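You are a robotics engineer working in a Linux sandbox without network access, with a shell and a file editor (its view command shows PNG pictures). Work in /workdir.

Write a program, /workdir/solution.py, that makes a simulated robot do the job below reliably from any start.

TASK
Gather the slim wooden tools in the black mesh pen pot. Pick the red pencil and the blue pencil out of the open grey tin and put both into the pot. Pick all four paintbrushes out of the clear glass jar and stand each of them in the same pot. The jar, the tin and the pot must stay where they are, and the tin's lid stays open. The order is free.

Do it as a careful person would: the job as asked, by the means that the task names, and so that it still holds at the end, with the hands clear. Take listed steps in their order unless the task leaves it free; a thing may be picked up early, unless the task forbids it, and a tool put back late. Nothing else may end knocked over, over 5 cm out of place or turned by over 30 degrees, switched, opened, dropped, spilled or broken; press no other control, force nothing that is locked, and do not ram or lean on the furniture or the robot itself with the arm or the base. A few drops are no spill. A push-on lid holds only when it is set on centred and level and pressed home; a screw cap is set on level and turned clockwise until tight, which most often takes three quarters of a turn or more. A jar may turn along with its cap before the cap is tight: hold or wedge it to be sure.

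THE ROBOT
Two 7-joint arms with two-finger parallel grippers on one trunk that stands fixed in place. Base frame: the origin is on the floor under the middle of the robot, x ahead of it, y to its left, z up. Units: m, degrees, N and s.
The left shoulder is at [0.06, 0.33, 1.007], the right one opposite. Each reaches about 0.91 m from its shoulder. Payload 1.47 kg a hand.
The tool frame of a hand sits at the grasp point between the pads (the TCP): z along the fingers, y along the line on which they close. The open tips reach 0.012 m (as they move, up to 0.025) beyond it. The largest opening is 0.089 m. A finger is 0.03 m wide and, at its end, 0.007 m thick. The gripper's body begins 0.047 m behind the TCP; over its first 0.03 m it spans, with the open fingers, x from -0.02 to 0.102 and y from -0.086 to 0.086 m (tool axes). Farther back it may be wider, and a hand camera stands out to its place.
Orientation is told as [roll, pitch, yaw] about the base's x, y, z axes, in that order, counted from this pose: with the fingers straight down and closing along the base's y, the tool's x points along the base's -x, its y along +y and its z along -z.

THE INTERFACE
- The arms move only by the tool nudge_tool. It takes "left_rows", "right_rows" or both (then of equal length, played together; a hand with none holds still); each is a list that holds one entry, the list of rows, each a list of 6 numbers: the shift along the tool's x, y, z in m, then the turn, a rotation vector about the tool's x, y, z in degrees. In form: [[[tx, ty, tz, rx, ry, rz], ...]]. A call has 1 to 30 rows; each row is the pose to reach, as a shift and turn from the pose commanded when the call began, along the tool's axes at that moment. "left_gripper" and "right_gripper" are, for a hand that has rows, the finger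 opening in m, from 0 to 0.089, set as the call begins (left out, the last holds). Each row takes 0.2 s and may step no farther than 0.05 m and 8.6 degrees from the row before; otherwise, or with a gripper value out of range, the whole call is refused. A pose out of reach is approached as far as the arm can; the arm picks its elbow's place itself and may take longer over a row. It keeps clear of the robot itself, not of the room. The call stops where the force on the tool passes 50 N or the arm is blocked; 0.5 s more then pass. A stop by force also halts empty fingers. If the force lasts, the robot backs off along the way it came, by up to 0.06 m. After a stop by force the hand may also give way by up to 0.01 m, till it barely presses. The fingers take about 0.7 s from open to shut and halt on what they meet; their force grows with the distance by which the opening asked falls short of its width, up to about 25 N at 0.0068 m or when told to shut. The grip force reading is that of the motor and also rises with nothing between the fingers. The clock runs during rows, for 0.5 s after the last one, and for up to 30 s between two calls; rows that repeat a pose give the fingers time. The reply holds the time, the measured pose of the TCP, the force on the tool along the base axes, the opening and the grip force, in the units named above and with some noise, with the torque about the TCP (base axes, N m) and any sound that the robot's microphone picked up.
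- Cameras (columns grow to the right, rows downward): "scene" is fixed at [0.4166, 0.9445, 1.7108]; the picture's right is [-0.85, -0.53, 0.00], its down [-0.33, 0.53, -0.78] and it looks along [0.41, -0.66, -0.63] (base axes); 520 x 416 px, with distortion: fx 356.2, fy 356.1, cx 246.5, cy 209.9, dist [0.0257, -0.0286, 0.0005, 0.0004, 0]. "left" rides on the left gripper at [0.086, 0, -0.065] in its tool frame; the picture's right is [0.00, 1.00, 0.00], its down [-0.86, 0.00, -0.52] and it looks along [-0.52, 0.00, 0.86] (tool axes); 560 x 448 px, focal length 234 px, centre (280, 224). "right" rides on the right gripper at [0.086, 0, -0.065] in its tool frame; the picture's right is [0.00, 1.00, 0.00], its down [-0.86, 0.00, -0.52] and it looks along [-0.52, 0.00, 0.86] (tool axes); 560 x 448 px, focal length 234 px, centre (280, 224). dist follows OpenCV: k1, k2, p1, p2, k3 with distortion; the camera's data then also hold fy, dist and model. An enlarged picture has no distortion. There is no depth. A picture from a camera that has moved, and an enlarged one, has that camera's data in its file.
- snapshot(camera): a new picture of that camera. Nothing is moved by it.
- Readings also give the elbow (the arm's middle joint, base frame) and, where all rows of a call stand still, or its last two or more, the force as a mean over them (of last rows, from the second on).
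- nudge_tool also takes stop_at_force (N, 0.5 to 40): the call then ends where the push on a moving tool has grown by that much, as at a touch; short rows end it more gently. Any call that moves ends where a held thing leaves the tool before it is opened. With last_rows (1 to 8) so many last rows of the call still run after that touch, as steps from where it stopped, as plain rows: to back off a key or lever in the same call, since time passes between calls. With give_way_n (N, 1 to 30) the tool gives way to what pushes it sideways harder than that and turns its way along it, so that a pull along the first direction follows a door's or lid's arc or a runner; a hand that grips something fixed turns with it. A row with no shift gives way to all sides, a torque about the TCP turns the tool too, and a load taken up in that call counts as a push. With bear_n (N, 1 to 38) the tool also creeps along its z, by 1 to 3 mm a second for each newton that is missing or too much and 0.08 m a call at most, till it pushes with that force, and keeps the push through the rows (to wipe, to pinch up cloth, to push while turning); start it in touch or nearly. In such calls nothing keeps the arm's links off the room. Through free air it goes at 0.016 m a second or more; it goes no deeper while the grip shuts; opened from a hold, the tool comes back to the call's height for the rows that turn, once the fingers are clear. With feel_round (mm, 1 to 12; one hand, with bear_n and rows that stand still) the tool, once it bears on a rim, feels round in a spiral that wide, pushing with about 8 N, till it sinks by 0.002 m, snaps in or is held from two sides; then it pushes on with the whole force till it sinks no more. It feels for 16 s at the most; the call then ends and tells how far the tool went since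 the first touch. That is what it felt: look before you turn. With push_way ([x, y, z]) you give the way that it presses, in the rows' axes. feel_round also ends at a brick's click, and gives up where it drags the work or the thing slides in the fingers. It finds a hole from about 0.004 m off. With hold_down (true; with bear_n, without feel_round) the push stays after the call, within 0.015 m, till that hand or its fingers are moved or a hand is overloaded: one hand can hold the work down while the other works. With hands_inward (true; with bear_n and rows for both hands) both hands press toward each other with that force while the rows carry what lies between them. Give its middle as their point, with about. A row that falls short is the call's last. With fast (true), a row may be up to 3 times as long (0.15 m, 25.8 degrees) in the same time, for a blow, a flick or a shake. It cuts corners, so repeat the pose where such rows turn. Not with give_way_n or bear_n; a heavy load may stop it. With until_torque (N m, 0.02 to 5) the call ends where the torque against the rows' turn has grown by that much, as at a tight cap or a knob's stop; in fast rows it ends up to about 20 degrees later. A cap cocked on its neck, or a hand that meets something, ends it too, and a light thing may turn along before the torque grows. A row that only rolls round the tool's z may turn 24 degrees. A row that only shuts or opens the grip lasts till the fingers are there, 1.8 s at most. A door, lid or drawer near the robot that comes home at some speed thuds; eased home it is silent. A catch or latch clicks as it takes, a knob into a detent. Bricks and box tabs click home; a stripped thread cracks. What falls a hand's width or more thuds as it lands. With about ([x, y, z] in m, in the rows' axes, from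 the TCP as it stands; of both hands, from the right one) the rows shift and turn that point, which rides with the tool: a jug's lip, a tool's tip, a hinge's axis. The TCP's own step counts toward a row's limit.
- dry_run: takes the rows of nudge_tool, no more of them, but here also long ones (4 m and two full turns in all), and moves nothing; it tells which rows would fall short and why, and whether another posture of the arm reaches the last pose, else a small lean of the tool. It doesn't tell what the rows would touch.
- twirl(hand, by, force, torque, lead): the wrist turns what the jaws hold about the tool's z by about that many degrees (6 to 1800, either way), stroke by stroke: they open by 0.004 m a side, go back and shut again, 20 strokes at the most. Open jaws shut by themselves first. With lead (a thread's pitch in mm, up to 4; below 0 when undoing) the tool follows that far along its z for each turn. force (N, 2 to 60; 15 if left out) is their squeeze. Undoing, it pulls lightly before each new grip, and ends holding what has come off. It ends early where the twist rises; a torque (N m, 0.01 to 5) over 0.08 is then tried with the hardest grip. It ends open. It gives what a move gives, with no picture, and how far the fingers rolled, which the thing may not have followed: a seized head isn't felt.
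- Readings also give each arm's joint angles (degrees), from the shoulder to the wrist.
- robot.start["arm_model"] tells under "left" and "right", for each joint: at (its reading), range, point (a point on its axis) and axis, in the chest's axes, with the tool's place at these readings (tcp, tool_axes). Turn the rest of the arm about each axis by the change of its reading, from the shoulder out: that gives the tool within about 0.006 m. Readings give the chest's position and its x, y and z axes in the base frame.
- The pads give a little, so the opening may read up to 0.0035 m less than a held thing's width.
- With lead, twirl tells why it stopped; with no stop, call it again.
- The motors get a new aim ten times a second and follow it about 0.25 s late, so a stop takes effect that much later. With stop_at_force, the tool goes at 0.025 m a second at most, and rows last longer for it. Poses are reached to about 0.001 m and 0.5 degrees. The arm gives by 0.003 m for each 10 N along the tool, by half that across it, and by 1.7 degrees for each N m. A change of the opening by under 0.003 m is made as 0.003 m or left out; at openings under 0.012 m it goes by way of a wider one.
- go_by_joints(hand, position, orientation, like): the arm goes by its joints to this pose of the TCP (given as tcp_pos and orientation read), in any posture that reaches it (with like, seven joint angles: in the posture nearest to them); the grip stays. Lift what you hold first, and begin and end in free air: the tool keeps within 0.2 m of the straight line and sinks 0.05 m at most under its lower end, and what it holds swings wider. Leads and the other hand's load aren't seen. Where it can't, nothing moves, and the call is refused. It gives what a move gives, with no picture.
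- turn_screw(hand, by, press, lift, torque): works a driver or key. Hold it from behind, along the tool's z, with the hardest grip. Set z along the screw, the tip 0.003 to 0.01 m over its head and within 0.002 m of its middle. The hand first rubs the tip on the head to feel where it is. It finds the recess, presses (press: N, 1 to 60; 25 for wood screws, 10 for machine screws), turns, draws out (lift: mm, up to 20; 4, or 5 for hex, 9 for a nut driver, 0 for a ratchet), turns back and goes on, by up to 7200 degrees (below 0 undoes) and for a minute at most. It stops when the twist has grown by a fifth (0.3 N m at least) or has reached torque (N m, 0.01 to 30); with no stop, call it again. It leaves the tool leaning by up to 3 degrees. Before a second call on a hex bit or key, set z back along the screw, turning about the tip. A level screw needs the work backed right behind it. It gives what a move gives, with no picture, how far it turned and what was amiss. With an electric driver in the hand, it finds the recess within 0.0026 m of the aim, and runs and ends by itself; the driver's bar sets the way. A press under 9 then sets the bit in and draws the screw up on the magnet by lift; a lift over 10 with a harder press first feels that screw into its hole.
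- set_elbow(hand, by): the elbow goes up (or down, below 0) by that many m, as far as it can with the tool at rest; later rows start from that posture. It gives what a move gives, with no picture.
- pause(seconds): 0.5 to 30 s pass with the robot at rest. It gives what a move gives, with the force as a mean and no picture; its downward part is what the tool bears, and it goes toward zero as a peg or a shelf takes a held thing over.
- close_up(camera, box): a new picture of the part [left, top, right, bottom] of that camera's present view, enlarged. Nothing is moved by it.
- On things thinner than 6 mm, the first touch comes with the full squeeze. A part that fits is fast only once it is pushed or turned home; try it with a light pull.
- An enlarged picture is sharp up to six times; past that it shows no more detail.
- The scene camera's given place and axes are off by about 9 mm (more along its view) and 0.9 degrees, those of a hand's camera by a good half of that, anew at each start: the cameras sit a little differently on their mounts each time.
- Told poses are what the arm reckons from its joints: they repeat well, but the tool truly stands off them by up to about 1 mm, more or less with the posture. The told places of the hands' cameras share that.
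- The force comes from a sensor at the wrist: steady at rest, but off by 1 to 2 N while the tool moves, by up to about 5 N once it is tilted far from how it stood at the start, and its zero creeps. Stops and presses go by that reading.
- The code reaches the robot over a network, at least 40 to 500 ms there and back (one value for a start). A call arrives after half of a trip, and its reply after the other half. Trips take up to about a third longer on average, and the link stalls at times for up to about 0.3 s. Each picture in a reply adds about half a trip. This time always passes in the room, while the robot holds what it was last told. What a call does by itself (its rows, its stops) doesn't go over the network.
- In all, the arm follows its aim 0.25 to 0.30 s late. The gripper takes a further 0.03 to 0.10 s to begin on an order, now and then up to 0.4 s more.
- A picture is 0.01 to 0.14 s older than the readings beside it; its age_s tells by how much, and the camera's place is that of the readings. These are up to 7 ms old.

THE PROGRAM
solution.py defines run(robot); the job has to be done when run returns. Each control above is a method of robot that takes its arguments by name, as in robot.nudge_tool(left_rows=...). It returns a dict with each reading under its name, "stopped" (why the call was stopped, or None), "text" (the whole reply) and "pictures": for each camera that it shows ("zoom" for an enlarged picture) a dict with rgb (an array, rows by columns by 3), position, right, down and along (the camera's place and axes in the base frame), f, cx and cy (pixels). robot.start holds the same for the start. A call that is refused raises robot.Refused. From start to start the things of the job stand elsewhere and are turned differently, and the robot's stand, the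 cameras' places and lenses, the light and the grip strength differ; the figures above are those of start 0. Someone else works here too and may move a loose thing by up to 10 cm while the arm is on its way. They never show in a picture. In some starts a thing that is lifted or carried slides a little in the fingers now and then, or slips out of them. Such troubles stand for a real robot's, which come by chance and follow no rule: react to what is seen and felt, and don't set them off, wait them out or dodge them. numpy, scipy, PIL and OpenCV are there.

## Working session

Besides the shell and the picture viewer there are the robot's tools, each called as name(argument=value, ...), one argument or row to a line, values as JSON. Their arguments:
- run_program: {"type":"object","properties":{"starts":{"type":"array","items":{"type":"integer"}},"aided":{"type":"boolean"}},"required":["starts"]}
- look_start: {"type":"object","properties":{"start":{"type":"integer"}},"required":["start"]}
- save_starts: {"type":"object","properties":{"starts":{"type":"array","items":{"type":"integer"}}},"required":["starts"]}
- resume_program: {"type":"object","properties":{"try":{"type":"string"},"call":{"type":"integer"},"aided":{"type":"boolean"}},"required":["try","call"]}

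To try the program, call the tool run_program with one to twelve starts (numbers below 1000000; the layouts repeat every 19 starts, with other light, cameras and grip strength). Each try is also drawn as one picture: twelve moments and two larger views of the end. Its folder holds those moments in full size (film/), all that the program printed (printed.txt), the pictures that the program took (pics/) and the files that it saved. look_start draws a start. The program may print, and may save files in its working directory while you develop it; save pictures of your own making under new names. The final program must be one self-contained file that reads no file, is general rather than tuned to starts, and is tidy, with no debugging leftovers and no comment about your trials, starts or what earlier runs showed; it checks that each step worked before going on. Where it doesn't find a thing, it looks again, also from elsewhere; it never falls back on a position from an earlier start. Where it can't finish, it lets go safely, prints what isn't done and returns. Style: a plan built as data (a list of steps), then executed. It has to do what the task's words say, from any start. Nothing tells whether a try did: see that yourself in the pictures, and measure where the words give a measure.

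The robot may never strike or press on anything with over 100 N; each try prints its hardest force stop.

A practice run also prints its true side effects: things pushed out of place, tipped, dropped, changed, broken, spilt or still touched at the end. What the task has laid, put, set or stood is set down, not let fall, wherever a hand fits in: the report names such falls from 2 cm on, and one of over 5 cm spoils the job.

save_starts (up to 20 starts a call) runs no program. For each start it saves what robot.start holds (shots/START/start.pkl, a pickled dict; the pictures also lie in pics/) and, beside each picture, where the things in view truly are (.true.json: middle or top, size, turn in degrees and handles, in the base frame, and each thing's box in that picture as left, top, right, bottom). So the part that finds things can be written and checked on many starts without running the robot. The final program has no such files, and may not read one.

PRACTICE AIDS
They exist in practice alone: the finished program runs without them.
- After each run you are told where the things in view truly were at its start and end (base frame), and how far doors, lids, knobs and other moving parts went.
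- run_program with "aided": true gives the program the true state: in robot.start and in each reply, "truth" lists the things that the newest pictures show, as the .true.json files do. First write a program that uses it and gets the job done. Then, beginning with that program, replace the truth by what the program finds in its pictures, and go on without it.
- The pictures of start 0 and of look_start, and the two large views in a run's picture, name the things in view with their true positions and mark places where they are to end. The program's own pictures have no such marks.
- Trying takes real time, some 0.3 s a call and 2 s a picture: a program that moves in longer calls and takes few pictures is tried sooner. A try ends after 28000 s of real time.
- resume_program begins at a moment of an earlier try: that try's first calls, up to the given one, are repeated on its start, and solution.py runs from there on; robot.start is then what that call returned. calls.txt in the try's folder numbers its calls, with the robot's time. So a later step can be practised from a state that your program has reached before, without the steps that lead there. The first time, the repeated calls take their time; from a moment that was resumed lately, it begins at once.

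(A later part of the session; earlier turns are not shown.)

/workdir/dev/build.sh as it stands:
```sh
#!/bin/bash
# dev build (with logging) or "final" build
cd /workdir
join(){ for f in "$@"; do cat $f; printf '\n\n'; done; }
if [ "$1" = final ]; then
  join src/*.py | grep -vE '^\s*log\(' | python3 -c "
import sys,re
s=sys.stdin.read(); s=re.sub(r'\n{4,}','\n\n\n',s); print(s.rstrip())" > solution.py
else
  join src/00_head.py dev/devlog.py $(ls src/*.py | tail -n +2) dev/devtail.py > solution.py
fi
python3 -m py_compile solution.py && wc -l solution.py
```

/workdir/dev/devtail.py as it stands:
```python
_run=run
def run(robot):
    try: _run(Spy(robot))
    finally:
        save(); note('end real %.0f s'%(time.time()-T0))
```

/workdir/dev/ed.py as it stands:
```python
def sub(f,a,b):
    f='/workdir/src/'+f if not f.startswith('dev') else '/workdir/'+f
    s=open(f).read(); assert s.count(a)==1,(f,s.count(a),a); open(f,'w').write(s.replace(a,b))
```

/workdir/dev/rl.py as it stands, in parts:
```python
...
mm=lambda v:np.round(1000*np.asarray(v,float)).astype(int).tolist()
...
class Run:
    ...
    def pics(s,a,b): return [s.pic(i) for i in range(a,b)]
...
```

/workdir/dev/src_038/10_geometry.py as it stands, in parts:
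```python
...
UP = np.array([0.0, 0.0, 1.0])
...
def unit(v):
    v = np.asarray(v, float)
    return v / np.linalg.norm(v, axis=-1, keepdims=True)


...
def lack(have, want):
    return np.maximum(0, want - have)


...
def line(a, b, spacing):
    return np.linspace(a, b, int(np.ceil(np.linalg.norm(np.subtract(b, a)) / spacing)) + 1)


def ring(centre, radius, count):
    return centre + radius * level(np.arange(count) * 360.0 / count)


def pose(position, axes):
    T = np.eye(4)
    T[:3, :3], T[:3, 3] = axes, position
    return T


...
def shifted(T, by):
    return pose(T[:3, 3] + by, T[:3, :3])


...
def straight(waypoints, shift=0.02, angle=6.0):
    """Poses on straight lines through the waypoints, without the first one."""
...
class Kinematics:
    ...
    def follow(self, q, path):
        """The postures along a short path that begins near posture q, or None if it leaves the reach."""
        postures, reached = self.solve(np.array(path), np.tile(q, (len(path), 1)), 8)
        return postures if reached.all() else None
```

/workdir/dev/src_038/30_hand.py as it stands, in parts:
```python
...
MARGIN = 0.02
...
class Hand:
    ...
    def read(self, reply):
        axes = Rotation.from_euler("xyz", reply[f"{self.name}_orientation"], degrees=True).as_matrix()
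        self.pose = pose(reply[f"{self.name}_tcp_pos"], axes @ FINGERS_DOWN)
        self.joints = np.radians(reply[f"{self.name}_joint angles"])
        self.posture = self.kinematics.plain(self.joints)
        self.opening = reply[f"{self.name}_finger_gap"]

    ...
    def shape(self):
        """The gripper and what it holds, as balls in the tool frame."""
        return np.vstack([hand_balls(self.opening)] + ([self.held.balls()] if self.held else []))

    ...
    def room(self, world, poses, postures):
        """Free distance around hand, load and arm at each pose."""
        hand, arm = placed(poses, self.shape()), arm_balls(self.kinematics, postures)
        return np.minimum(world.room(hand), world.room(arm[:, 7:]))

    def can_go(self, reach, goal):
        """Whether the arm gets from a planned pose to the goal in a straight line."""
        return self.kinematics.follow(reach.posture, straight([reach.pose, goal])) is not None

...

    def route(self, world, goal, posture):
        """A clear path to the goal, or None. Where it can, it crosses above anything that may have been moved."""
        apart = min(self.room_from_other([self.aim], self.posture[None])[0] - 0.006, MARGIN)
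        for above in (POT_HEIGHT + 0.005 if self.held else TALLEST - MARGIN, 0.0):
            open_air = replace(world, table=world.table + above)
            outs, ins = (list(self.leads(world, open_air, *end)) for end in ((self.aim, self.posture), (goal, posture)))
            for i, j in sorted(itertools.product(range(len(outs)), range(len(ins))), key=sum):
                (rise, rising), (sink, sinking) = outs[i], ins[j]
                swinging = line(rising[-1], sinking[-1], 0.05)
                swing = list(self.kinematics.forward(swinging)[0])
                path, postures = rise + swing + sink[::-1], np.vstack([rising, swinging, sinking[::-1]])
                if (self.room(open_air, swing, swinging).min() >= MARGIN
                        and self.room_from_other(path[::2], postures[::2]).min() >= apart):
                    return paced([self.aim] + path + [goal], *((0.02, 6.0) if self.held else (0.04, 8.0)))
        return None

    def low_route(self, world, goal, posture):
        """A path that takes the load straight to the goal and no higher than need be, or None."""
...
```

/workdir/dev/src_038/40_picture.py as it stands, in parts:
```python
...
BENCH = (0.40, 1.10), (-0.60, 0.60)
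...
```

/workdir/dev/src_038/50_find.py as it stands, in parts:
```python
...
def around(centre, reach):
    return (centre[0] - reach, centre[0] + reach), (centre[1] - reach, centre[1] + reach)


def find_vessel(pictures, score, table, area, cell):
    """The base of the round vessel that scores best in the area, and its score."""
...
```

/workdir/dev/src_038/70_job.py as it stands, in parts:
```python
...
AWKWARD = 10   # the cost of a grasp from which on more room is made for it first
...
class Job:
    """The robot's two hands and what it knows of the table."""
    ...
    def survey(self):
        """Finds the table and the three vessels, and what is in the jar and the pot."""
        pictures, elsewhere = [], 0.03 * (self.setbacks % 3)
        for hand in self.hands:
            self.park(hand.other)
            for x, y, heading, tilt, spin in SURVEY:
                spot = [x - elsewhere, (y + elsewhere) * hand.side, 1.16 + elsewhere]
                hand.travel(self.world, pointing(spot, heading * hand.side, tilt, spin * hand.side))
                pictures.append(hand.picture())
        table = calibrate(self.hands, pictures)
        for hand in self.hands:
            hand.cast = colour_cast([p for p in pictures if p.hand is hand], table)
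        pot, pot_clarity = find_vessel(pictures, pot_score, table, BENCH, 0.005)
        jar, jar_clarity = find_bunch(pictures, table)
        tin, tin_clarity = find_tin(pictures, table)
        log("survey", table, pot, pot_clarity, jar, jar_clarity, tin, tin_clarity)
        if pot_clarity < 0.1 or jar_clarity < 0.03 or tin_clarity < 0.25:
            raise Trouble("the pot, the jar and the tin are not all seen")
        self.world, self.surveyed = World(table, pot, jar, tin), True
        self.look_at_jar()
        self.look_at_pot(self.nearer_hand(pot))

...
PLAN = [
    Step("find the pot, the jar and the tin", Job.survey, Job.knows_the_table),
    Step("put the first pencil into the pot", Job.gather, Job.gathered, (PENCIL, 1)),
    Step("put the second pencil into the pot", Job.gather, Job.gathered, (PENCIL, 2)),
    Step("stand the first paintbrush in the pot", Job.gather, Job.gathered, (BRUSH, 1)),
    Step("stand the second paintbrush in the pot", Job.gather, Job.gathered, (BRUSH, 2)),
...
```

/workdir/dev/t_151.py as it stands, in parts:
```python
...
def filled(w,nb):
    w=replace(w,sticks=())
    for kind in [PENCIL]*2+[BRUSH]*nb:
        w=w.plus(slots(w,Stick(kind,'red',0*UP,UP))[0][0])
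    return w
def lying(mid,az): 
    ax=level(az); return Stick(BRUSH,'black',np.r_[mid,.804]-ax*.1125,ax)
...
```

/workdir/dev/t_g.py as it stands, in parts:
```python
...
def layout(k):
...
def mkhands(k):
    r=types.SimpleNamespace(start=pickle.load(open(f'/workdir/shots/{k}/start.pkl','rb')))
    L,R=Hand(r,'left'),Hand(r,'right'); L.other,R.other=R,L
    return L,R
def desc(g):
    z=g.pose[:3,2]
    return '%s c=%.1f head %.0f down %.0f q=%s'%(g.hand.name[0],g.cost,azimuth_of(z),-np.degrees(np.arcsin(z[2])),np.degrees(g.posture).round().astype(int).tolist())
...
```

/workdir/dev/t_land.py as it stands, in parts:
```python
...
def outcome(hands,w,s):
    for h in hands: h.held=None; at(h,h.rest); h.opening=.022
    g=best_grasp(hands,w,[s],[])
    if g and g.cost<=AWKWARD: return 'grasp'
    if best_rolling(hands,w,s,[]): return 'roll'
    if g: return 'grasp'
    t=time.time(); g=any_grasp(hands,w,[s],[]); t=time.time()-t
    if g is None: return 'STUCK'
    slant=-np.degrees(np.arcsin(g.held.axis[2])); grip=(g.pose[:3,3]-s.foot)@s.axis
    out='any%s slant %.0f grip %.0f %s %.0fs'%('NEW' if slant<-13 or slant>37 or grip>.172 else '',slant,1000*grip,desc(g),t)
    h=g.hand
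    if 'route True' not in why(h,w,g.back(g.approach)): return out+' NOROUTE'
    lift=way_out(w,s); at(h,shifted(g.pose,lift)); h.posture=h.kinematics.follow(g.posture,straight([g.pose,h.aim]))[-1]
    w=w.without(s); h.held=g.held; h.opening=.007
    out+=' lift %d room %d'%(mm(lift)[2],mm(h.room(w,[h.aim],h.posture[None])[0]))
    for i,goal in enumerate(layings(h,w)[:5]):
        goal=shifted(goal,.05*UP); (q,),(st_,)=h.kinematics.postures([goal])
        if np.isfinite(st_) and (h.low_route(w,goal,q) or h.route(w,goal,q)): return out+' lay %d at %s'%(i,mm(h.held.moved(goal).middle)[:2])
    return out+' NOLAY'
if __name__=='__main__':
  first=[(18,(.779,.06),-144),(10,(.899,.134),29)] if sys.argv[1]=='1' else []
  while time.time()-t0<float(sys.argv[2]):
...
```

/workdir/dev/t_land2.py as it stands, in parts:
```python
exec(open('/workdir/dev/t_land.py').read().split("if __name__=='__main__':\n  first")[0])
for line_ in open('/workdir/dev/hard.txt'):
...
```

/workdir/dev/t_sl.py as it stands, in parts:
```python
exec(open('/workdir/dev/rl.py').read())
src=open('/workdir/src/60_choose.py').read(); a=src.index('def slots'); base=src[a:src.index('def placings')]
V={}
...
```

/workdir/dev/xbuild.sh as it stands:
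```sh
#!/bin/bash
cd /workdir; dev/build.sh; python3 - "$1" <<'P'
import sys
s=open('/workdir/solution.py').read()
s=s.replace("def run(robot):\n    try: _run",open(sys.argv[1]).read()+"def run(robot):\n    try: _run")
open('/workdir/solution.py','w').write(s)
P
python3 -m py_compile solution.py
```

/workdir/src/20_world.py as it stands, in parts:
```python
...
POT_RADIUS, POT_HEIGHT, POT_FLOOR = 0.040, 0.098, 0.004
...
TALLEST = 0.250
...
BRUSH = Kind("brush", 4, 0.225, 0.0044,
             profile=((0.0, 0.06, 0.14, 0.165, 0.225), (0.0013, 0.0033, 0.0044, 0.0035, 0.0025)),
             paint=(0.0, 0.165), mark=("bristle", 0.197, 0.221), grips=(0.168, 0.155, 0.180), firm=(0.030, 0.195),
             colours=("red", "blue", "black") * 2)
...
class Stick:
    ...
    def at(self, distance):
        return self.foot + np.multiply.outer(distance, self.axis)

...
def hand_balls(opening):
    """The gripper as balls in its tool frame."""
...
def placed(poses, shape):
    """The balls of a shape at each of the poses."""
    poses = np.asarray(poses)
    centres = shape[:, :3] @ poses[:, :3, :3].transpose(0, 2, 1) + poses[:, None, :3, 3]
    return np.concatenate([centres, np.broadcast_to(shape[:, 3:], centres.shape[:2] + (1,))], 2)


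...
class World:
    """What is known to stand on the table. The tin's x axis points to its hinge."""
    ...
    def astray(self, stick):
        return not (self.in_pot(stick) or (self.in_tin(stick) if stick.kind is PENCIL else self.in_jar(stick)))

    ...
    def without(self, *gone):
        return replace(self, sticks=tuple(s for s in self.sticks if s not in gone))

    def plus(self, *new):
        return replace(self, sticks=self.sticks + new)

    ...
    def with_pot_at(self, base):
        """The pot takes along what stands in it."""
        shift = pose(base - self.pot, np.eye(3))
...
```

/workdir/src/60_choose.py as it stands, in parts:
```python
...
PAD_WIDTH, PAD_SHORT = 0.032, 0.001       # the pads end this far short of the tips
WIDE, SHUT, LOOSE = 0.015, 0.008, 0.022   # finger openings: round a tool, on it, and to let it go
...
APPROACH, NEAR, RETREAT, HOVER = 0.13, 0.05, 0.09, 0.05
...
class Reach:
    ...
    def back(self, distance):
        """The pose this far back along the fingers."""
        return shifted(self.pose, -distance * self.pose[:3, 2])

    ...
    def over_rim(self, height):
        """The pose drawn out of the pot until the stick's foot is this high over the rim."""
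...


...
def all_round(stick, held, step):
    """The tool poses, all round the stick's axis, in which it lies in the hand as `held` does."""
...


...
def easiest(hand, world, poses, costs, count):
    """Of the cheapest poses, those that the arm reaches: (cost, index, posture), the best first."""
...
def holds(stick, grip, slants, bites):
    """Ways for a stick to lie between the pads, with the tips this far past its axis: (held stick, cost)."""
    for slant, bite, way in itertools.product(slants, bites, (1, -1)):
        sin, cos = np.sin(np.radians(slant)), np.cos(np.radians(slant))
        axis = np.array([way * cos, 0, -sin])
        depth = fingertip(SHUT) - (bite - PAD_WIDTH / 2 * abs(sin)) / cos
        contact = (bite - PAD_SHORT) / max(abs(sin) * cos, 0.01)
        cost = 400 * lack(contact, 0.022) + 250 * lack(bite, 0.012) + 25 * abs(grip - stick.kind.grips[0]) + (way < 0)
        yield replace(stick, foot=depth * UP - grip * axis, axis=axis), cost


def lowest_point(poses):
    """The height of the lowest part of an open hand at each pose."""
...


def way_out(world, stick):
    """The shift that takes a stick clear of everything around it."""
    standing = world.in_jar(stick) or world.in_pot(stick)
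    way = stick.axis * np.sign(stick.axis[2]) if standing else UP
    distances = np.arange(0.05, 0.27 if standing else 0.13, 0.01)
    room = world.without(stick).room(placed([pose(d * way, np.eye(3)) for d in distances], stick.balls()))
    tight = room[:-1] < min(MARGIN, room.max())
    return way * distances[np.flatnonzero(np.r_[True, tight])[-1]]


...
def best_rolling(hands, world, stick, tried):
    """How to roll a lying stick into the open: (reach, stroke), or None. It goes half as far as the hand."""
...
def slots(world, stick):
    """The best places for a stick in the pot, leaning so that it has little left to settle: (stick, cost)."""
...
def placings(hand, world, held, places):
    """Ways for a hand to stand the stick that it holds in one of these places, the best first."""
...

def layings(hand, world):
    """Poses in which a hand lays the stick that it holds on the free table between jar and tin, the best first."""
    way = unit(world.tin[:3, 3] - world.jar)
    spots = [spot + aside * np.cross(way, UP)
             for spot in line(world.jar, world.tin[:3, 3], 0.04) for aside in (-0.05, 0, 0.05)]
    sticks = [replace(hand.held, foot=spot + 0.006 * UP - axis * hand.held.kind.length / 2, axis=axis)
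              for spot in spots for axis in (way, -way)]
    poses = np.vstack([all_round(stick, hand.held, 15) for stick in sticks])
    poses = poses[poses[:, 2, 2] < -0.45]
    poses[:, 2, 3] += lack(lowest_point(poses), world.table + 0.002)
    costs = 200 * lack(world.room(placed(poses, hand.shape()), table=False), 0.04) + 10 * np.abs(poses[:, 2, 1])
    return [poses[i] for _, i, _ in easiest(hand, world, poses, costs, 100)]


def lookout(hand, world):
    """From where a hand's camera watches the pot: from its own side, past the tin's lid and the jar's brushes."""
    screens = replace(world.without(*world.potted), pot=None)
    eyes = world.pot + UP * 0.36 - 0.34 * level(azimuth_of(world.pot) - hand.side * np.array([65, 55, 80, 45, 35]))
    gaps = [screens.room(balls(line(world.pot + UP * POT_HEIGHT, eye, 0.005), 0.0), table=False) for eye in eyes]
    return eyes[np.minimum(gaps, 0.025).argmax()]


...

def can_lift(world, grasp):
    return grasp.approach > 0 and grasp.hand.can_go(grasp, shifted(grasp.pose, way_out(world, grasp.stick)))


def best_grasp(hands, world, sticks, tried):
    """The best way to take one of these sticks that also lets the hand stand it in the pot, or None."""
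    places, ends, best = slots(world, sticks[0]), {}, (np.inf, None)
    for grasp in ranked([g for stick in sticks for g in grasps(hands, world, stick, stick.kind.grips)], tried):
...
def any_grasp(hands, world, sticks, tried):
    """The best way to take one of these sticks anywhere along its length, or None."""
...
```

```bash
cd /workdir && python3 - <<'E'
exec(open('dev/ed.py').read())
sub('30_hand.py','''    def route(self, world, goal, posture):''','''    def bent_leads(self, world, open_air, start, posture):
        """The leads, and after them those that begin with a step aside, out from under what overhangs the pose."""
        yield from self.leads(world, open_air, start, posture)
        needed = min(self.room(world, [start], posture[None])[0] - 0.003, MARGIN)
        asides = np.array([shifted(start, step) for step in np.vstack([ring(0 * UP, r, 12) for r in (0.04, 0.08)])])
        for end in asides[np.argsort(-world.room(placed(asides, self.shape()), table=False))[:8]]:
            path = straight([start, end])
            postures = self.kinematics.follow(posture, path)
            if postures is not None and self.room(world, path, postures).min() >= needed:
                for rest, later in list(self.leads(world, open_air, end, postures[-1]))[::2]:
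                    yield path + rest, np.vstack([postures, later])

    def route(self, world, goal, posture):''')
sub('30_hand.py','''        for above in (POT_HEIGHT + 0.005 if self.held else TALLEST - MARGIN, 0.0):
            open_air = replace(world, table=world.table + above)
            outs, ins = (list(self.leads(world, open_air, *end)) for end in ((self.aim, self.posture), (goal, posture)))
''','''        high = POT_HEIGHT + 0.005 if self.held else TALLEST - MARGIN
        for above, leads in ((high, self.leads), (0.0, self.leads), (0.0, self.bent_leads)):
            open_air = replace(world, table=world.table + above)
            outs, ins = (list(leads(world, open_air, *end)) for end in ((self.aim, self.posture), (goal, posture)))
''')
sub('60_choose.py','''def can_lift(world, grasp):
    return grasp.approach > 0 and grasp.hand.can_go(grasp, shifted(grasp.pose, way_out(world, grasp.stick)))
''','''def can_lift(world, grasp):
    """Whether the hand gets to the stick and away with it; of a stray stick, also that nothing overhangs it."""
    lifted = shifted(grasp.pose, way_out(world, grasp.stick))
    shapes = placed(straight([grasp.back(grasp.approach), grasp.pose, lifted]), hand_balls(WIDE))
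    overhung = world.astray(grasp.stick) and world.without(grasp.stick).room(shapes, table=False).min() < 0
    return grasp.approach > 0 and not overhung and grasp.hand.can_go(grasp, lifted)
''')
sub('60_choose.py','''    tight = room[:-1] < min(MARGIN, room.max())
''','''    room = room[:max(1, np.cumprod(standing | (room > 0.002)).sum())]   # it is not lifted into what overhangs it
    tight = room[:-1] < min(MARGIN, room.max())
''')
E
python3 - <<'E'
s=open('/workdir/dev/t_land.py').read()
a=s.index("    g=best_grasp(hands,w,[s],[])"); b=s.index("if __name__=='__main__':\n  first")
s=s[:a]+'''    t=time.time(); g=best_grasp(hands,w,[s],[]); kind='grasp'
    if g is None or g.cost>AWKWARD:
        r=best_rolling(hands,w,s,[])
        if r: return 'roll' if 'route True' in why(r[0].hand,w,r[0].back(APPROACH)) else 'roll NOROUTE'
    if g is None: g=any_grasp(hands,w,[s],[]); kind='any'
    if g is None: return 'STUCK'
    slant=-np.degrees(np.arcsin(g.held.axis[2])); grip=(g.pose[:3,3]-s.foot)@s.axis
    out='%s slant %.0f grip %.0f %s'%(kind,slant,1000*grip,desc(g))
    h=g.hand
    if 'route True' not in why(h,w,g.back(g.approach)): return out+' NOROUTE'
    lift=way_out(w,s); at(h,shifted(g.pose,lift)); h.posture=h.kinematics.follow(g.posture,straight([g.pose,h.aim]))[-1]
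    w=w.without(s); h.held=g.held; h.opening=.007
    out+=' lift %d room %d'%(mm(lift)[2],mm(h.room(w,[h.aim],h.posture[None])[0]))
    goals=[shifted(T,.05*UP) for T in layings(h,w)[:5]] if kind=='any' else [next(placings(h,w,h.held,slots(w,h.held))).over_rim(HOVER)]
    for i,goal in enumerate(goals):
        (q,),(st_,)=h.kinematics.postures([goal])
        if np.isfinite(st_) and (h.low_route(w,goal,q) or h.route(w,goal,q)): return out+' ok %d %.0fs'%(i,time.time()-t)
    return out+' NOWAYOUT %.0fs'%(time.time()-t)
'''+s[b:]
open('/workdir/dev/t_land.py','w').write(s)
E
export OMP_NUM_THREADS=1 OPENBLAS_NUM_THREADS=1; timeout 570 python3 dev/t_land.py 1 500 > dev/sw1.txt 2>&1 & timeout 570 python3 dev/t_land.py 2 500 > dev/sw2.txt 2>&1; wait; cat dev/sw1.txt dev/sw2.txt | awk '{print $11, ($0~/NO/)}' | sort | uniq -c; cat dev/sw1.txt dev/sw2.txt | grep -E 'NO|any|rror'
```

```text
     22 STUCK 0
     16 any 0
      4 any 1
    139 grasp 0
      6 grasp 1
     31 roll 0
18 3 pot [671, 62] mid [779, 60] az -144 any slant 60 grip 233 l c=11.4 head 36 down 30 q=[58, 57, -23, 75, -53, 54, 116] lift 50 room 13 ok 4 44s
8 2 pot [699, 101] mid [768, 9] az -86 grasp slant 12 grip 173 r c=9.7 head 60 down 76 q=[19, 67, 0, 39, 11, 64, 100] lift 50 room 21 NOWAYOUT 6s
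8 0 pot [699, 101] mid [608, 114] az 41 any slant 0 grip 58 l c=5.3 head 0 down 90 q=[28, 28, -2, 104, 1, 48, 67] lift 120 room 7 ok 0 5s
14 3 pot [741, 126] mid [846, 52] az 63 any slant -24 grip 19 r c=15.3 head 50 down 65 q=[16, 68, 9, 42, 7, 50, -50] lift 50 room 50 ok 0 5s
18 0 pot [671, 62] mid [795, 146] az 92 any slant 60 grip 219 l c=17.0 head -84 down 30 q=[-17, 78, 23, 34, 38, 78, -115] NOROUTE
10 0 pot [747, 133] mid [784, 58] az 49 any slant -12 grip 39 r c=7.8 head 49 down 78 q=[23, 62, 4, 48, 1, 59, -25] lift 50 room 32 ok 0 5s
5 0 pot [634, -64] mid [688, -39] az 120 grasp slant 12 grip 173 r c=5.0 head -60 down 78 q=[32, 55, 2, 58, -15, 69, -81] lift 110 room 19 NOWAYOUT 5s
2 2 pot [664, 21] mid [771, 73] az 91 grasp slant 0 grip 180 l c=6.5 head 1 down 84 q=[18, 62, -6, 47, 4, 66, 105] lift 50 room 17 NOWAYOUT 5s
10 1 pot [747, 133] mid [815, 148] az -76 any slant -60 grip -8 l c=17.5 head -81 down 30 q=[-19, 74, 23, 42, 40, 74, -98] NOROUTE
17 0 pot [612, -44] mid [722, 68] az 116 grasp slant 0 grip 155 l c=4.8 head 26 down 90 q=[17, 52, 3, 63, -3, 65, -44] lift 120 room 11 NOWAYOUT 2s
18 1 pot [671, 62] mid [761, 15] az 70 any slant -12 grip 66 r c=7.3 head 70 down 78 q=[19, 66, 6, 40, 4, 66, -50] lift 50 room 24 ok 0 5s
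12 3 pot [696, -87] mid [751, -100] az -105 grasp slant 12 grip 173 r c=5.7 head 75 down 78 q=[13, 50, -3, 67, 15, 58, 108] lift 120 room 8 NOWAYOUT 6s
0 3 pot [579, -202] mid [645, -221] az -125 grasp slant 12 grip 185 r c=6.3 head 55 down 78 q=[9, 21, -6, 117, 20, 37, 112] lift 50 room 9 NOWAYOUT 4s
12 1 pot [696, -87] mid [821, -41] az -49 any slant -12 grip 25 l c=9.9 head -31 down 77 q=[22, 65, 3, 42, -1, 60, -26] lift 50 room 44 ok 0 5s
14 3 pot [741, 126] mid [800, 8] az -21 any slant -12 grip 66 l c=7.8 head -21 down 78 q=[24, 64, 0, 45, -1, 60, 4] lift 50 room 22 ok 0 5s
12 2 pot [696, -87] mid [839, -23] az 63 any slant -36 grip 26 r c=16.7 head 74 down 53 q=[2, 67, 17, 47, 23, 54, -65] lift 50 room 8 ok 0 8s
14 3 pot [741, 126] mid [880, 64] az 12 any slant -36 grip 67 l c=13.4 head 15 down 54 q=[29, 71, -13, 40, -16, 43, 49] lift 50 room 17 ok 0 4s
3 3 pot [647, 79] mid [743, -35] az -37 any slant 0 grip 71 r c=7.9 head 53 down 84 q=[26, 58, -1, 53, 4, 63, 60] lift 120 room 8 ok 1 5s
14 1 pot [741, 126] mid [793, 184] az -2 any slant -36 grip 26 r c=16.7 head 6 down 54 q=[47, 71, -12, 41, -17, 41, 61] lift 110 room 24 ok 0 5s
14 3 pot [741, 126] mid [774, 24] az -49 any slant -24 grip 143 l c=9.1 head -44 down 66 q=[20, 68, 6, 41, 5, 49, -31] lift 50 room 0 ok 0 4s
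4 3 pot [614, -44] mid [700, 28] az -100 any slant 0 grip 71 l c=5.1 head 0 down 90 q=[20, 57, 5, 54, -4, 69, -76] NOROUTE
8 0 pot [699, 101] mid [783, 194] az -50 any slant 0 grip 71 l c=5.9 head 0 down 90 q=[8, 60, 1, 49, -1, 71, -41] lift 50 room 31 ok 0 5s
10 1 pot [747, 133] mid [752, 191] az 36 any slant -36 grip 12 l c=12.8 head 36 down 54 q=[42, 35, -20, 102, -39, 33, 94] lift 50 room 1 ok 0 5s
8 2 pot [699, 101] mid [780, 13] az 164 any slant 24 grip 110 l c=11.0 head -16 down 66 q=[25, 60, -2, 57, -3, 40, 11] lift 100 room 17 ok 0 4s
5 1 pot [634, -64] mid [700, -91] az 113 any slant 0 grip 57 r c=6.4 head 23 down 90 q=[18, 54, -4, 60, 4, 66, 81] lift 110 room 8 NOWAYOUT 9s
3 1 pot [647, 79] mid [760, 14] az 80 any slant -12 grip 39 r c=8.0 head 80 down 78 q=[16, 65, 7, 41, 4, 68, -63] lift 50 room 50 ok 0 4s
```

```bash
cd /workdir && python3 - <<'E'
exec(open('dev/ed.py').read())
sub('20_world.py','firm=(0.030, 0.195)','firm=(0.030, 0.212)')
sub('60_choose.py','''        yield replace(stick, foot=depth * UP - grip * axis, axis=axis), cost
''','''        pinched_at = grip + np.sign(sin) * lack(contact, PAD_WIDTH / cos) / 2 + np.sign(sin) * 0
        if stick.kind.firm[0] <= pinched_at <= stick.kind.firm[1]:
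            yield replace(stick, foot=depth * UP - grip * axis, axis=axis), cost
'''.replace(' + np.sign(sin) * 0',''))
s=open('src/60_choose.py').read()
a=s.index('def layings'); b=s.index('def lookout')
s=s[:a]+'''def layings(hand, world):
    """Poses in which a hand lays the stick that it holds on the free table between jar and tin, the best first."""
    half, sideways = hand.held.kind.length / 2, unit(np.cross(world.tin[:3, 3] - world.jar, UP))
    away = sideways * np.sign(sideways @ world.jar)
    sticks = [replace(hand.held, foot=spot + (aside + half * abs(axis @ away)) * away - half * axis, axis=axis)
              for spot in line(world.jar, world.tin[:3, 3], 0.04) + 0.006 * UP
              for aside in (-0.05, 0, 0.05) for axis in ring(0 * UP, 1, 8)]
    poses = np.vstack([all_round(stick, hand.held, 15) for stick in sticks])
    poses = poses[poses[:, 2, 2] < -0.45]
    poses[:, 2, 3] += lack(lowest_point(poses), world.table + 0.002)
    room = world.room(placed(poses, hand.shape()), table=False)
    beyond = ((poses @ np.r_[hand.held.middle, 1])[:, :3] - world.jar) @ away
    costs = np.where(room > 0.002, 200 * lack(room, 0.04), np.inf) + 10 * np.abs(poses[:, 2, 1]) + 20 * np.abs(beyond)
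    return [poses[i] for _, i, _ in easiest(hand, world, poses, costs, 200)]


'''+s[b:]
open('src/60_choose.py','w').write(s)
E
sed -i "s|return out+' ok %d %.0fs'%(i,time.time()-t)|return out+' ok %d %.0fs %s'%(i,time.time()-t,sdesc(h.held.moved(goal)) if kind=='any' else '')|" dev/t_land.py
cat > dev/t_land3.py <<'E'
exec(open('/workdir/dev/t_land.py').read().split("if __name__=='__main__':\n  first")[0])
for line_ in open('/workdir/dev/hard.txt').readlines()[int(sys.argv[1])::2]:
    if 'STUCK' in line_: continue
    k,nb,x,y,az=map(int,line_.split()[:5]); w=layout(k); s=lying((x/1000,y/1000),az); hands=L,R=mkhands(k); w=filled(w,nb).plus(s)
    print(k,nb,x,y,az,outcome(hands,w,s),flush=True)
E
export OMP_NUM_THREADS=1 OPENBLAS_NUM_THREADS=1; timeout 570 python3 dev/t_land3.py 0 > dev/sw1.txt 2>&1 & timeout 570 python3 dev/t_land3.py 1 > dev/sw2.txt 2>&1; wait; cat dev/sw1.txt dev/sw2.txt; awk '$2>440 && $2<560' runs/038_start151/calls.txt | awk '{printf "%s:%s:%s ", $1,$2,substr($4,1,5)}'
```

```text
18 3 779 60 -144 any slant 60 grip 208 l c=14.9 head 39 down 30 q=[55, 61, -23, 68, -49, 57, 106] lift 50 room 6 ok 0 5s black brush 0.00 foot[799, -99, 857] mid[687, -99, 857] lean 90 to 180
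18 0 795 146 92 STUCK
8 0 726 3 139 any slant 12 grip 105 l c=8.3 head -41 down 78 q=[24, 59, 3, 53, 1, 56, -16] lift 120 room 28 ok 0 4s black brush 0.00 foot[574, -101, 857] mid[574, 12, 857] lean 90 to 90
4 2 735 -48 -40 STUCK
8 1 824 103 132 any slant 12 grip 203 l c=11.5 head -74 down 77 q=[6, 58, 6, 55, 8, 62, -42] lift 50 room 10 ok 0 5s black brush 0.00 foot[683, -142, 857] mid[603, -62, 857] lean 90 to 135
12 1 821 -41 -49 any slant -48 grip 129 l c=10.0 head -49 down 42 q=[17, 77, 19, 39, 15, 24, -46] lift 50 room 31 ok 0 5s black brush 0.00 foot[575, 87, 857] mid[575, -26, 857] lean 90 to -90
14 3 800 8 -21 any slant -12 grip 67 l c=7.8 head -21 down 78 q=[24, 64, 0, 44, -1, 60, 3] lift 50 room 22 ok 0 5s black brush 0.00 foot[624, 31, 857] mid[703, -49, 857] lean 90 to -45
12 2 839 -23 63 any slant -36 grip 40 r c=16.7 head 74 down 53 q=[4, 70, 16, 40, 22, 57, -63] lift 50 room 4 ok 0 6s black brush 0.00 foot[573, 49, 857] mid[686, 49, 857] lean 90 to 0
3 3 743 -35 -37 any slant 0 grip 86 r c=8.4 head 53 down 82 q=[24, 58, -1, 54, 5, 61, 59] lift 120 room 22 ok 0 6s black brush 0.00 foot[625, -142, 857] mid[704, -62, 857] lean 90 to 45
4 3 700 28 -100 any slant 0 grip 72 l c=5.1 head 0 down 90 q=[20, 57, 5, 54, -4, 69, -76] NOROUTE
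10 1 752 191 36 STUCK
3 1 760 14 80 any slant -12 grip 39 r c=8.0 head 80 down 78 q=[16, 65, 7, 42, 4, 68, -63] lift 50 room 50 ok 0 4s black brush 0.00 foot[624, -105, 857] mid[704, -25, 857] lean 90 to 45
8 0 608 114 41 any slant 0 grip 58 l c=5.3 head 0 down 90 q=[28, 28, -2, 104, 1, 48, 67] lift 120 room 7 ok 0 5s black brush 0.00 foot[523, 128, 857] mid[602, 49, 857] lean 90 to -45
14 3 846 52 63 any slant -24 grip 33 r c=16.3 head 46 down 65 q=[18, 71, 8, 37, 5, 50, -48] lift 50 room 52 ok 0 6s black brush 0.00 foot[624, 31, 857] mid[703, -49, 857] lean 90 to -45
10 0 784 58 49 any slant -12 grip 39 r c=7.8 head 49 down 78 q=[23, 62, 4, 48, 1, 59, -25] lift 50 room 33 ok 0 5s black brush 0.00 foot[574, -19, 857] mid[653, -99, 857] lean 90 to -45
10 1 815 148 -76 STUCK
10 2 820 114 24 STUCK
17 2 765 -24 51 any slant -12 grip 39 r c=9.8 head 69 down 77 q=[14, 50, 7, 69, 6, 54, -36] lift 50 room 2 ok 0 6s black brush 0.00 foot[523, 86, 857] mid[636, 86, 857] lean 90 to 0
12 3 779 -175 8 any slant 0 grip 86 r c=4.3 head 0 down 90 q=[13, 62, 0, 46, 0, 73, 4] lift 50 room 13 ok 0 6s black brush 0.00 foot[574, -31, 857] mid[653, 49, 857] lean 90 to 45
18 1 761 15 70 any slant -12 grip 67 r c=7.3 head 70 down 78 q=[19, 66, 6, 40, 4, 66, -50] lift 50 room 23 ok 0 5s black brush 0.00 foot[574, -19, 857] mid[653, -99, 857] lean 90 to -45
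10 2 710 226 80 STUCK
14 3 880 64 12 any slant -36 grip 68 l c=13.4 head 15 down 54 q=[29, 71, -13, 40, -16, 42, 48] lift 50 room 17 ok 0 5s black brush 0.00 foot[724, -6, 857] mid[804, -85, 857] lean 90 to -45
14 1 793 184 -2 STUCK
14 3 774 24 -49 any slant -24 grip 145 l c=9.0 head -45 down 66 q=[20, 69, 6, 39, 5, 49, -31] lift 50 room 0 ok 0 4s black brush 0.00 foot[624, 67, 857] mid[703, -12, 857] lean 90 to -45
8 0 783 194 -50 any slant 0 grip 72 l c=5.8 head 0 down 90 q=[8, 60, 1, 49, -1, 71, -41] lift 50 room 31 ok 0 5s black brush 0.00 foot[574, 124, 857] mid[574, 12, 857] lean 90 to -90
8 2 780 13 164 any slant 24 grip 111 l c=11.3 head -16 down 66 q=[25, 59, -2, 58, -3, 39, 11] lift 100 room 17 ok 0 4s black brush 0.00 foot[574, -101, 857] mid[574, 12, 857] lean 90 to 90
5 1 700 -91 113 any slant 0 grip 58 r c=6.4 head 23 down 90 q=[18, 54, -4, 60, 4, 66, 81] lift 110 room 8 NOWAYOUT 9s
192:441.3:nudge 193:442.5:nudge 194:443.7:set_e 195:443.8:close 196:446.3:nudge 197:446.4:close 198:451.4:nudge 199:451.5:close 200:451.6:close 201:463.4:nudge 202:463.5:close 203:465.5:nudge 204:465.5:close 205:469.1:nudge 206:471.0:nudge 207:475.0:nudge 208:480.5:nudge 209:485.2:nudge 210:486.4:set_e 211:488.0:set_e 212:491.6:nudge 213:495.4:nudge 214:495.5:close 215:500.4:nudge 216:500.5:close 217:502.7:nudge 218:502.8:close 219:502.9:close 220:509.5:nudge 221:510.9:set_e 222:515.9:nudge 223:518.0:nudge 224:521.9:nudge 225:522.0:close 226:524.2:nudge 227:524.3:close 228:529.3:nudge 229:530.5:set_e 230:530.6:close 231:530.6:close 232:536.9:nudge 233:541.9:nudge 234:543.3:nudge 235:547.5:nudge 236:547.5:close 237:552.5:nudge 238:553.8:nudge 239:553.8:close 240:557.7:nudge 241:557.7:close 242:557.8:close 
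```

```bash
cd /workdir && python3 - <<'E'
exec(open('dev/ed.py').read())
sub('60_choose.py','+ 20 * np.abs(beyond)','+ 40 * np.abs(beyond)')
E
cat > dev/x_resume.py <<'E'
_init=Spy.__init__
def _i(s,r):
    _init(s,r); s.start=dict(r.start); s.start['pictures']={c:r.snapshot(camera=c)['pictures'][c] for c in ('left','right')}
Spy.__init__=_i
TRIES=7
PLAN[:]=PLAN[:1]+PLAN[4:7]+PLAN[-1:]
E
dev/xbuild.sh dev/x_resume.py
```

```text
2099 solution.py
```

resume_program(
  try="runs/038_start151",
  call=211,
  aided=true,
)

```text
start 151: the program ran to its end; ended at 2484 s after 928 calls; force stops 0; side effects: none; picture: runs/039_start151/film.png
truly, at the start (base frame, m): art brush middle [0.631, -0.23, 0.926], turned -72.0 degrees; display stand middle [1.22, 0.599, 0.935], turned 87.0 degrees; art brush middle [0.642, -0.224, 0.926], turned -40.0 degrees; art brush middle [0.647, -0.207, 0.926], turned 7.0 degrees; art brush middle [0.64, -0.197, 0.924], turned 4.0 degrees; pencil middle [0.622, 0.27, 0.806], turned -90.0 degrees; pencil middle [0.588, 0.27, 0.806], turned -90.0 degrees; pen pot middle [0.671, 0.062, 0.849], turned 151.0 degrees; cash tin lid middle [0.706, 0.27, 0.924], turned to 105.0 degrees (shut 0.0, open 105.0); cash tin middle [0.622, 0.27, 0.829], turned -90.0 degrees
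truly, at the end (base frame, m): art brush middle [0.699, 0.079, 0.898], turned 10.0 degrees; pen pot top [0.671, 0.062, 0.804], turned 151.0 degrees; display stand middle [1.22, 0.599, 0.935], turned 87.0 degrees; art brush middle [0.779, 0.06, 0.804], turned -144.0 degrees; art brush middle [0.647, -0.208, 0.926], turned 0.0 degrees; art brush middle [0.64, -0.198, 0.924], turned 0.0 degrees; pencil middle [0.69, 0.056, 0.877], turned 19.0 degrees; pencil middle [0.686, 0.068, 0.876], turned 10.0 degrees; cash tin lid middle [0.706, 0.27, 0.924], turned to 105.0 degrees (shut 0.0, open 105.0); brush jar middle [0.625, -0.21, 0.875], turned -90.0 degrees; cash tin middle [0.622, 0.27, 0.829], turned -90.0 degrees
truly, parts that move: cash tin lid turns from 0 (shut) to 105 (open) degrees: 105 at the start, 105 to 105 on the way, 105 at the end; tag topper punch lever turns from 0 (shut) to 11 (open) degrees: -0 at the start, -0 to -0 on the way, -0 at the end
the jar is not where it was
Setback in trying to find the pot, the jar and the tin: the jar is not where it was
Setback in trying to find the pot, the jar and the tin: the jar is not where it was
Setback in trying to find the pot, the jar and the tin: the jar is not where it was
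Setback in trying to find the pot, the jar and the tin: the jar is not where it was
Setback in trying to find the pot, the jar and the tin: the jar is not where it was
Setback in trying to stand the second paintbrush in the pot: the jar is not where it was
Setback in trying to stand the second paintbrush in the pot: the jar is not where it was
Setback in trying to stand the second paintbrush in the pot: the jar is not where it was
Setback in trying to stand the second paintbrush in the pot: the jar is not where it was
Setback in trying to stand the second paintbrush in the pot: the jar is not where it was
Setback in trying to stand the second paintbrush in the pot: the jar is not where it was
Setback in trying to stand the second paintbrush in the pot: the jar is not where it was
Setback in trying to stand the third paintbrush in the pot: the jar is not where it was
Setback in trying to stand the third paintbrush in the pot: the jar is not where it was
Setback in trying to stand the third paintbrush in the pot: the jar is not where it was
Setback in trying to stand the third paintbrush in the pot: the jar is not where it was
Setback in trying to stand the third paintbrush in the pot: the jar is not where it was
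Setback in trying to stand the third paintbrush in the pot: the jar is not where it was
Setback in trying to stand the third paintbrush in the pot: the jar is not where it was
Setback in trying to stand the fourth paintbrush in the pot: the jar is not where it was
Setback in trying to stand the fourth paintbrush in the pot: the jar is not where it was
Setback in trying to stand the fourth paintbrush in the pot: the jar is not where it was
Setback in trying to stand the fourth paintbrush in the pot: the jar is not where it was
Setback in trying to stand the fourth paintbrush in the pot: the jar is not where it was
Setback in trying to stand the fourth paintbrush in the pot: the jar is not where it was
Setback in trying to stand the fourth paintbrush in the pot: the jar is not where it was
Not done: find the pot, the jar and the tin
Not done: stand the second paintbrush in the pot
Not done: stand the third paintbrush in the pot
Not done: stand the fourth paintbrush in the pot
```

```bash
cd /workdir && dev/build.sh final; grep -E 'survey|vessel|TROUBLE' runs/039_start151/log.txt | head -24; cat src/50_find.py
```

```text
1991 solution.py
  survey table 0.8007 pot [670, 61, 801] 0.31 bunch [704, 72, 801] 0.222 tin [621, 267, 801] 0.47
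  vessel jar_score [648, -2, 801] 0.13 pic 14
  TROUBLE the jar is not where it was
  survey table 0.8009 pot [670, 61, 801] 0.30 bunch [704, 72, 801] 0.231 tin [621, 268, 801] 0.46
  vessel jar_score [654, 103, 801] 0.14 pic 28
  TROUBLE the jar is not where it was
  survey table 0.8011 pot [670, 61, 801] 0.32 bunch [704, 72, 801] 0.249 tin [620, 268, 801] 0.44
  vessel jar_score [689, 109, 801] 0.17 pic 42
  TROUBLE the jar is not where it was
  survey table 0.8009 pot [670, 61, 801] 0.32 bunch [704, 72, 801] 0.215 tin [621, 268, 801] 0.47
  vessel jar_score [648, -2, 801] 0.12 pic 56
  TROUBLE the jar is not where it was
  survey table 0.8009 pot [670, 61, 801] 0.32 bunch [704, 72, 801] 0.231 tin [621, 268, 801] 0.47
  vessel jar_score [654, 105, 801] 0.13 pic 70
  TROUBLE the jar is not where it was
  survey table 0.8012 pot [670, 61, 801] 0.31 bunch [704, 72, 801] 0.249 tin [621, 269, 801] 0.44
  vessel jar_score [688, 110, 801] 0.18 pic 84
  TROUBLE the jar is not where it was
  survey table 0.8005 pot [670, 61, 801] 0.32 bunch [704, 72, 801] 0.219 tin [621, 268, 801] 0.47
  vessel jar_score [647, -3, 801] 0.13 pic 98
  TROUBLE the jar is not where it was
  survey table 0.8010 pot [670, 61, 801] 0.32 bunch [704, 72, 801] 0.216 tin [620, 267, 801] 0.47
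  vessel jar_score [629, 56, 801] 0.14 pic 112
  TROUBLE the jar is not where it was
# ---------------------------------------------------------------- finding the pot, the jar and the tin

def climb(score, start, steps, halvings=4):
    """The parameters near the start that score best; score takes many sets at once."""
    best, steps = np.array(start, float), np.array(steps, float)
    moves = np.array(list(itertools.product((0, -1, 1), repeat=len(best))))
    for _ in range(6 * halvings):
        values = score(best + moves * steps)
        i = values.argmax()
        best = best + moves[i] * steps
        if i == 0:
            steps, halvings = steps / 2, halvings - 1
            if halvings == 0:
                break
    return best, values[i]


def average(pictures, points, measure, least=1.0):
    """Mean of a measure over sets of points in all the pictures that show them.

    A set that is shown less than `least` times over counts as nothing for the rest."""
    shown = np.array([p.shows(points) for p in pictures])
    total = (np.array([measure(p) for p in pictures]) * shown).sum((0, -1))
    return total / np.maximum(shown.sum((0, -1)), least * points.shape[-2])


def rim_score(pictures, bases, radius, height, margin):
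    """How well a dark ring shows at the top of a vessel standing on each base."""
    inner, rim, outer = (bases[:, None] + ring(UP * height, r, 32) for r in radius + np.array([-margin, 0, margin]))

    def ridge(p):
        dark = p.maps["dark"]
        return p.sample(dark, rim) - (p.sample(dark, inner) + p.sample(dark, outer)) / 2
    return average(pictures, rim, ridge)


def pot_score(pictures, bases):
    bottom = bases[:, None] + np.vstack([ring(UP * POT_FLOOR, r, 8) for r in (0.015, 0.032)])
    plain = average(pictures, bottom, lambda p: p.sample(p.maps["grey"], bottom))
    return rim_score(pictures, bases, POT_RADIUS - 0.0005, POT_HEIGHT - 0.005, 0.007) * (0.4 + 0.6 * plain)


def jar_score(pictures, bases):
    return rim_score(pictures, bases, JAR_RADIUS - 0.0015, JAR_HEIGHT - 0.001, 0.005)


def around(centre, reach):
    return (centre[0] - reach, centre[0] + reach), (centre[1] - reach, centre[1] + reach)


def find_vessel(pictures, score, table, area, cell):
    """The base of the round vessel that scores best in the area, and its score."""
    bases = plan_grid(table, cell, area).reshape(-1, 3)
    values = np.concatenate([score(pictures, part) for part in np.array_split(bases, len(bases) // 4000 + 1)])
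    rough = bases[values.argmax(), :2]
    base, value = climb(lambda xy: score(pictures, xy @ np.eye(2, 3) + UP * table), rough, [cell / 2] * 2, 3)
    return np.r_[base, table], value


def find_bunch(pictures, table):
    """Roughly where coloured handles stand at the height of the jar's upper half, and how clearly."""
    layers = []
    for height in np.arange(0.07, 0.16, 0.01):
        points = plan_grid(table + height, 0.004)[:, :, None]
        layers.append(sum(average(pictures, points, lambda p: p.sample(p.maps[colour], points), 3) ** 2
                          for colour in ("red", "blue")))
    votes = ndimage.gaussian_filter(np.mean(layers, 0), 3)
    return plan_grid(table, 0.004)[np.unravel_index(votes.argmax(), votes.shape)], votes.max()


def tin_poses(values, table):
    poses = np.tile(np.eye(4), (len(values), 1, 1))
    poses[:, :3, :3] = Rotation.from_euler("z", values[:, 2:], degrees=True).as_matrix()
    poses[:, :2, 3], poses[:, 2, 3] = values[:, :2], table
    return poses


def rectangle(depth, width):
    return lattice([-depth / 2, depth / 2], [-width / 2, width / 2], [0.0]).reshape(4, 3)[[0, 1, 3, 2, 0]]


def tin_edges():
    """Points on the rim and on the lid's outline, and the edges' directions there."""
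    rim = rectangle(TIN_DEPTH, TIN_WIDTH)
    lid = carry(lid_pose(np.eye(4)), rectangle(LID_DEPTH, LID_WIDTH)[:, ::-1])
    pairs = [pair for outline in (rim + UP * TIN_HEIGHT, lid) for pair in zip(outline, outline[1:])]
    return (np.vstack([np.linspace(a, b, 12)[1:-1] for a, b in pairs]),
            np.vstack([np.tile(unit(b - a), (10, 1)) for a, b in pairs]))


def sideways(picture, points, directions):
    """Pixels of points on lines, and the picture's step for one metre across those lines."""
    pixels, depth = picture.project(points)
    run = picture.project(points + 0.005 * directions)[0] - pixels
    return pixels, unit(run[..., ::-1] * [1, -1] + 1e-9) * (picture.f / depth)[..., None]


def tin_edge_score(pictures, poses, blur):
    points, directions = tin_edges()
    points, directions = placed(poses, balls(points, 0))[..., :3], directions @ poses[:, :3, :3].transpose(0, 2, 1)

    def contrast(p):
        pixels, step = sideways(p, points, directions)
        left, middle, right = (pick(p.logs, pixels + k * blur * step) for k in (-1, 0, 1))
        return np.tanh(length(left - middle)) + np.tanh(length(right - middle)) + np.tanh(length(left - right))
    return average(pictures, points, contrast) / 3


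def tin_bulk_score(pictures, poses):
    """Grey on the tin's rim and lid, and no grey around its open sides."""
    edges = tin_edges()[0]
    rim, lid = edges[:40:3], edges[40::3]
    body = np.vstack([part + 0.15 * (part.mean(0) - part) for part in (rim, lid)])
    beside = np.vstack([edges[:20:2], edges[30:40:2]]) * [1.4, 1.3, 1]
    body, beside = (placed(poses, balls(points, 0))[..., :3] for points in (body, beside))
    return (average(pictures, body, lambda p: p.sample(p.maps["grey"], body))
            - 0.5 * average(pictures, beside, lambda p: p.sample(p.maps["grey"], beside)))


def refine_tin(pictures, tin, reach):
    """The tin's pose near the given one that fits its edges best, and its score."""
    table, values = tin[2, 3], np.r_[tin[:2, 3], azimuth_of(tin[:3, 0])]
    near = values + lattice(*[np.linspace(-r, r, 7) for r in (reach, reach, 400 * reach)]).reshape(-1, 3)
    values = near[tin_edge_score(pictures, tin_poses(near, table), reach / 3).argmax()]
    for blur in (0.003, 0.0015):
        values, score = climb(lambda v: tin_edge_score(pictures, tin_poses(v, table), blur), values, [blur, blur, 1], 3)
    return tin_poses(values[None], table)[0], score


def find_tin(pictures, table):
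    """The tin's pose anywhere on the bench, and its score."""
    spots = plan_grid(table + TIN_HEIGHT, 0.02).reshape(-1, 1, 3)
    patches = spots + ring(0 * UP, 0.04, 8)
    spots = spots[average(pictures, patches, lambda p: p.sample(p.maps["grey"], patches), 2) > 0.75, 0, :2]
    if not len(spots):
        return None, 0.0
    values = np.array([[*spot, yaw] for spot in spots for yaw in range(-180, 180, 15)])
    bulk = np.concatenate([tin_bulk_score(pictures, tin_poses(part, table))
                           for part in np.array_split(values, len(values) // 3000 + 1)])
    found = []
    for start in values[np.argsort(-bulk)[:3]]:
        rough, _ = climb(lambda v: tin_bulk_score(pictures, tin_poses(v, table)), start, [0.01, 0.01, 8], 2)
        tin, score = refine_tin(pictures, tin_poses(rough[None], table)[0], 0.015)
        found.append((tin, score * tin_bulk_score(pictures, tin[None])[0]))
    return max(found, key=lambda pair: pair[1])


def behind_tin(picture, tin):
    """The same picture, knowing what the tin's walls and lid hide."""
    corners = rectangle(TIN_DEPTH, TIN_WIDTH)
    walls = [(tin @ frame((a + b + UP * TIN_HEIGHT) / 2, UP, a + b), [length(b - a) / 2, TIN_HEIGHT / 2])
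             for a, b in zip(corners, corners[1:])]
    lid = lid_pose(tin) @ frame([LID_THICKNESS, 0, 0], UP, [1, 0, 0]), [LID_WIDTH / 2, LID_DEPTH / 2]
    rest, rays = copy.copy(picture), picture.coarse_rays()
    rest.free_depth = picture.free_depth
    for plate, half in walls + [lid]:
        T = np.linalg.inv(plate) @ picture.camera
        sight = rays @ T[:3, :3].T
        depth = -T[2, 3] / (sight[..., 2] + 1e-12)
        hit = (depth > 0) & (np.abs(T[:2, 3] + depth[..., None] * sight[..., :2]) < half).all(-1)
        rest.free_depth = np.where(hit, np.minimum(rest.free_depth, depth + 0.003), rest.free_depth)
    return rest
```

```bash
cd /workdir && cat > dev/t_rim.py <<'E'
exec(open('/workdir/dev/rl.py').read())
for d in sorted(glob.glob('/workdir/runs/03[029]_start*'))[int(sys.argv[1])::2]:
    r=Run(d); ps=r.pics(0,10); t=time.time()
    true=[e['jar'] for e in r.events if e['what']=='jar']; true=true[0] if true else np.array([.625,-.21,.8])
    b,c=find_vessel(ps,jar_score,r.table,BENCH,0.004)
    b2,c2=find_vessel(ps,jar_score,r.table,around(true,.01),0.002)
    print(d[-12:],'off',mm(b-true)[:2],'%.2f'%c,'at true %.2f'%c2,'%.0fs'%(time.time()-t),flush=True)
E
export OMP_NUM_THREADS=1 OPENBLAS_NUM_THREADS=1; timeout 570 python3 dev/t_rim.py 0 > dev/sw1.txt 2>&1 & timeout 570 python3 dev/t_rim.py 1 > dev/sw2.txt 2>&1; wait; cat dev/sw1.txt dev/sw2.txt
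```

```text
/030_start80 off [0, 0] 0.29 at true 0.29 2s
/030_start82 off [-171, -244] 0.14 at true 0.25 2s
/030_start84 off [-170, -286] 0.25 at true 0.17 2s
/030_start88 off [314, -320] 0.13 at true 0.19 2s
/030_start90 off [-1, -1] 0.28 at true 0.28 2s
/030_start95 off [-1, -1] 0.20 at true 0.20 2s
032_start101 off [-170, -243] 0.10 at true 0.10 2s
032_start104 off [-248, -287] 0.10 at true 0.20 2s
032_start112 off [-172, -293] 0.15 at true 0.23 2s
032_start114 off [0, 0] 0.43 at true 0.43 2s
032_start116 off [-1, 0] 0.24 at true 0.24 2s
032_start118 off [-1, 0] 0.47 at true 0.47 2s
039_start151 off [108, -309] 0.12 at true 0.02 2s
/030_start81 off [-206, -282] 0.15 at true 0.17 2s
/030_start83 off [-1, 0] 0.39 at true 0.39 2s
/030_start85 off [301, 56] 0.13 at true 0.14 2s
/030_start89 off [0, 0] 0.26 at true 0.26 2s
/030_start91 off [-1, 0] 0.15 at true 0.15 2s
/030_start98 off [422, 85] 0.10 at true 0.15 2s
032_start102 off [-165, -276] 0.17 at true 0.26 2s
032_start106 off [-172, -288] 0.16 at true 0.10 2s
032_start113 off [0, 0] 0.13 at true 0.13 2s
032_start115 off [0, 0] 0.26 at true 0.27 2s
032_start117 off [-1, 0] 0.24 at true 0.24 2s
032_start119 off [0, 0] 0.21 at true 0.21 2s
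```

```bash
cd /workdir && python3 - <<'E'
exec(open('dev/ed.py').read())
sub('70_job.py','''        jar, jar_clarity = find_bunch(pictures, table)
''','''        potted = tuple(self.world.potted and self.world.with_pot_at(pot).potted)   # they would pass for the jar's bunch
        jar, jar_clarity = (self.world.jar, 1.0) if potted else find_bunch(pictures, table)
''')
sub('70_job.py','World(table, pot, jar, tin), True','World(table, pot, jar, tin, potted), True')
E
cat >> dev/x_resume.py <<'E'
find_bunch=lambda pictures,table:(np.array([.63,-.21,table]),1.0)
_fetch=Job.fetch
def fetch(self,sticks): return _fetch(self,[s for s in sticks if self.world.astray(s)] or sticks)
Job.fetch=fetch
_survey=Job.survey
def survey(self):
    _survey(self); self.lost=[Stick(BRUSH,'black',np.array([.67,.04,.9]),UP)]
PLAN[0]=replace(PLAN[0],action=survey); PLAN[2:4]=[]
E
dev/xbuild.sh dev/x_resume.py
```

```text
2100 solution.py
```

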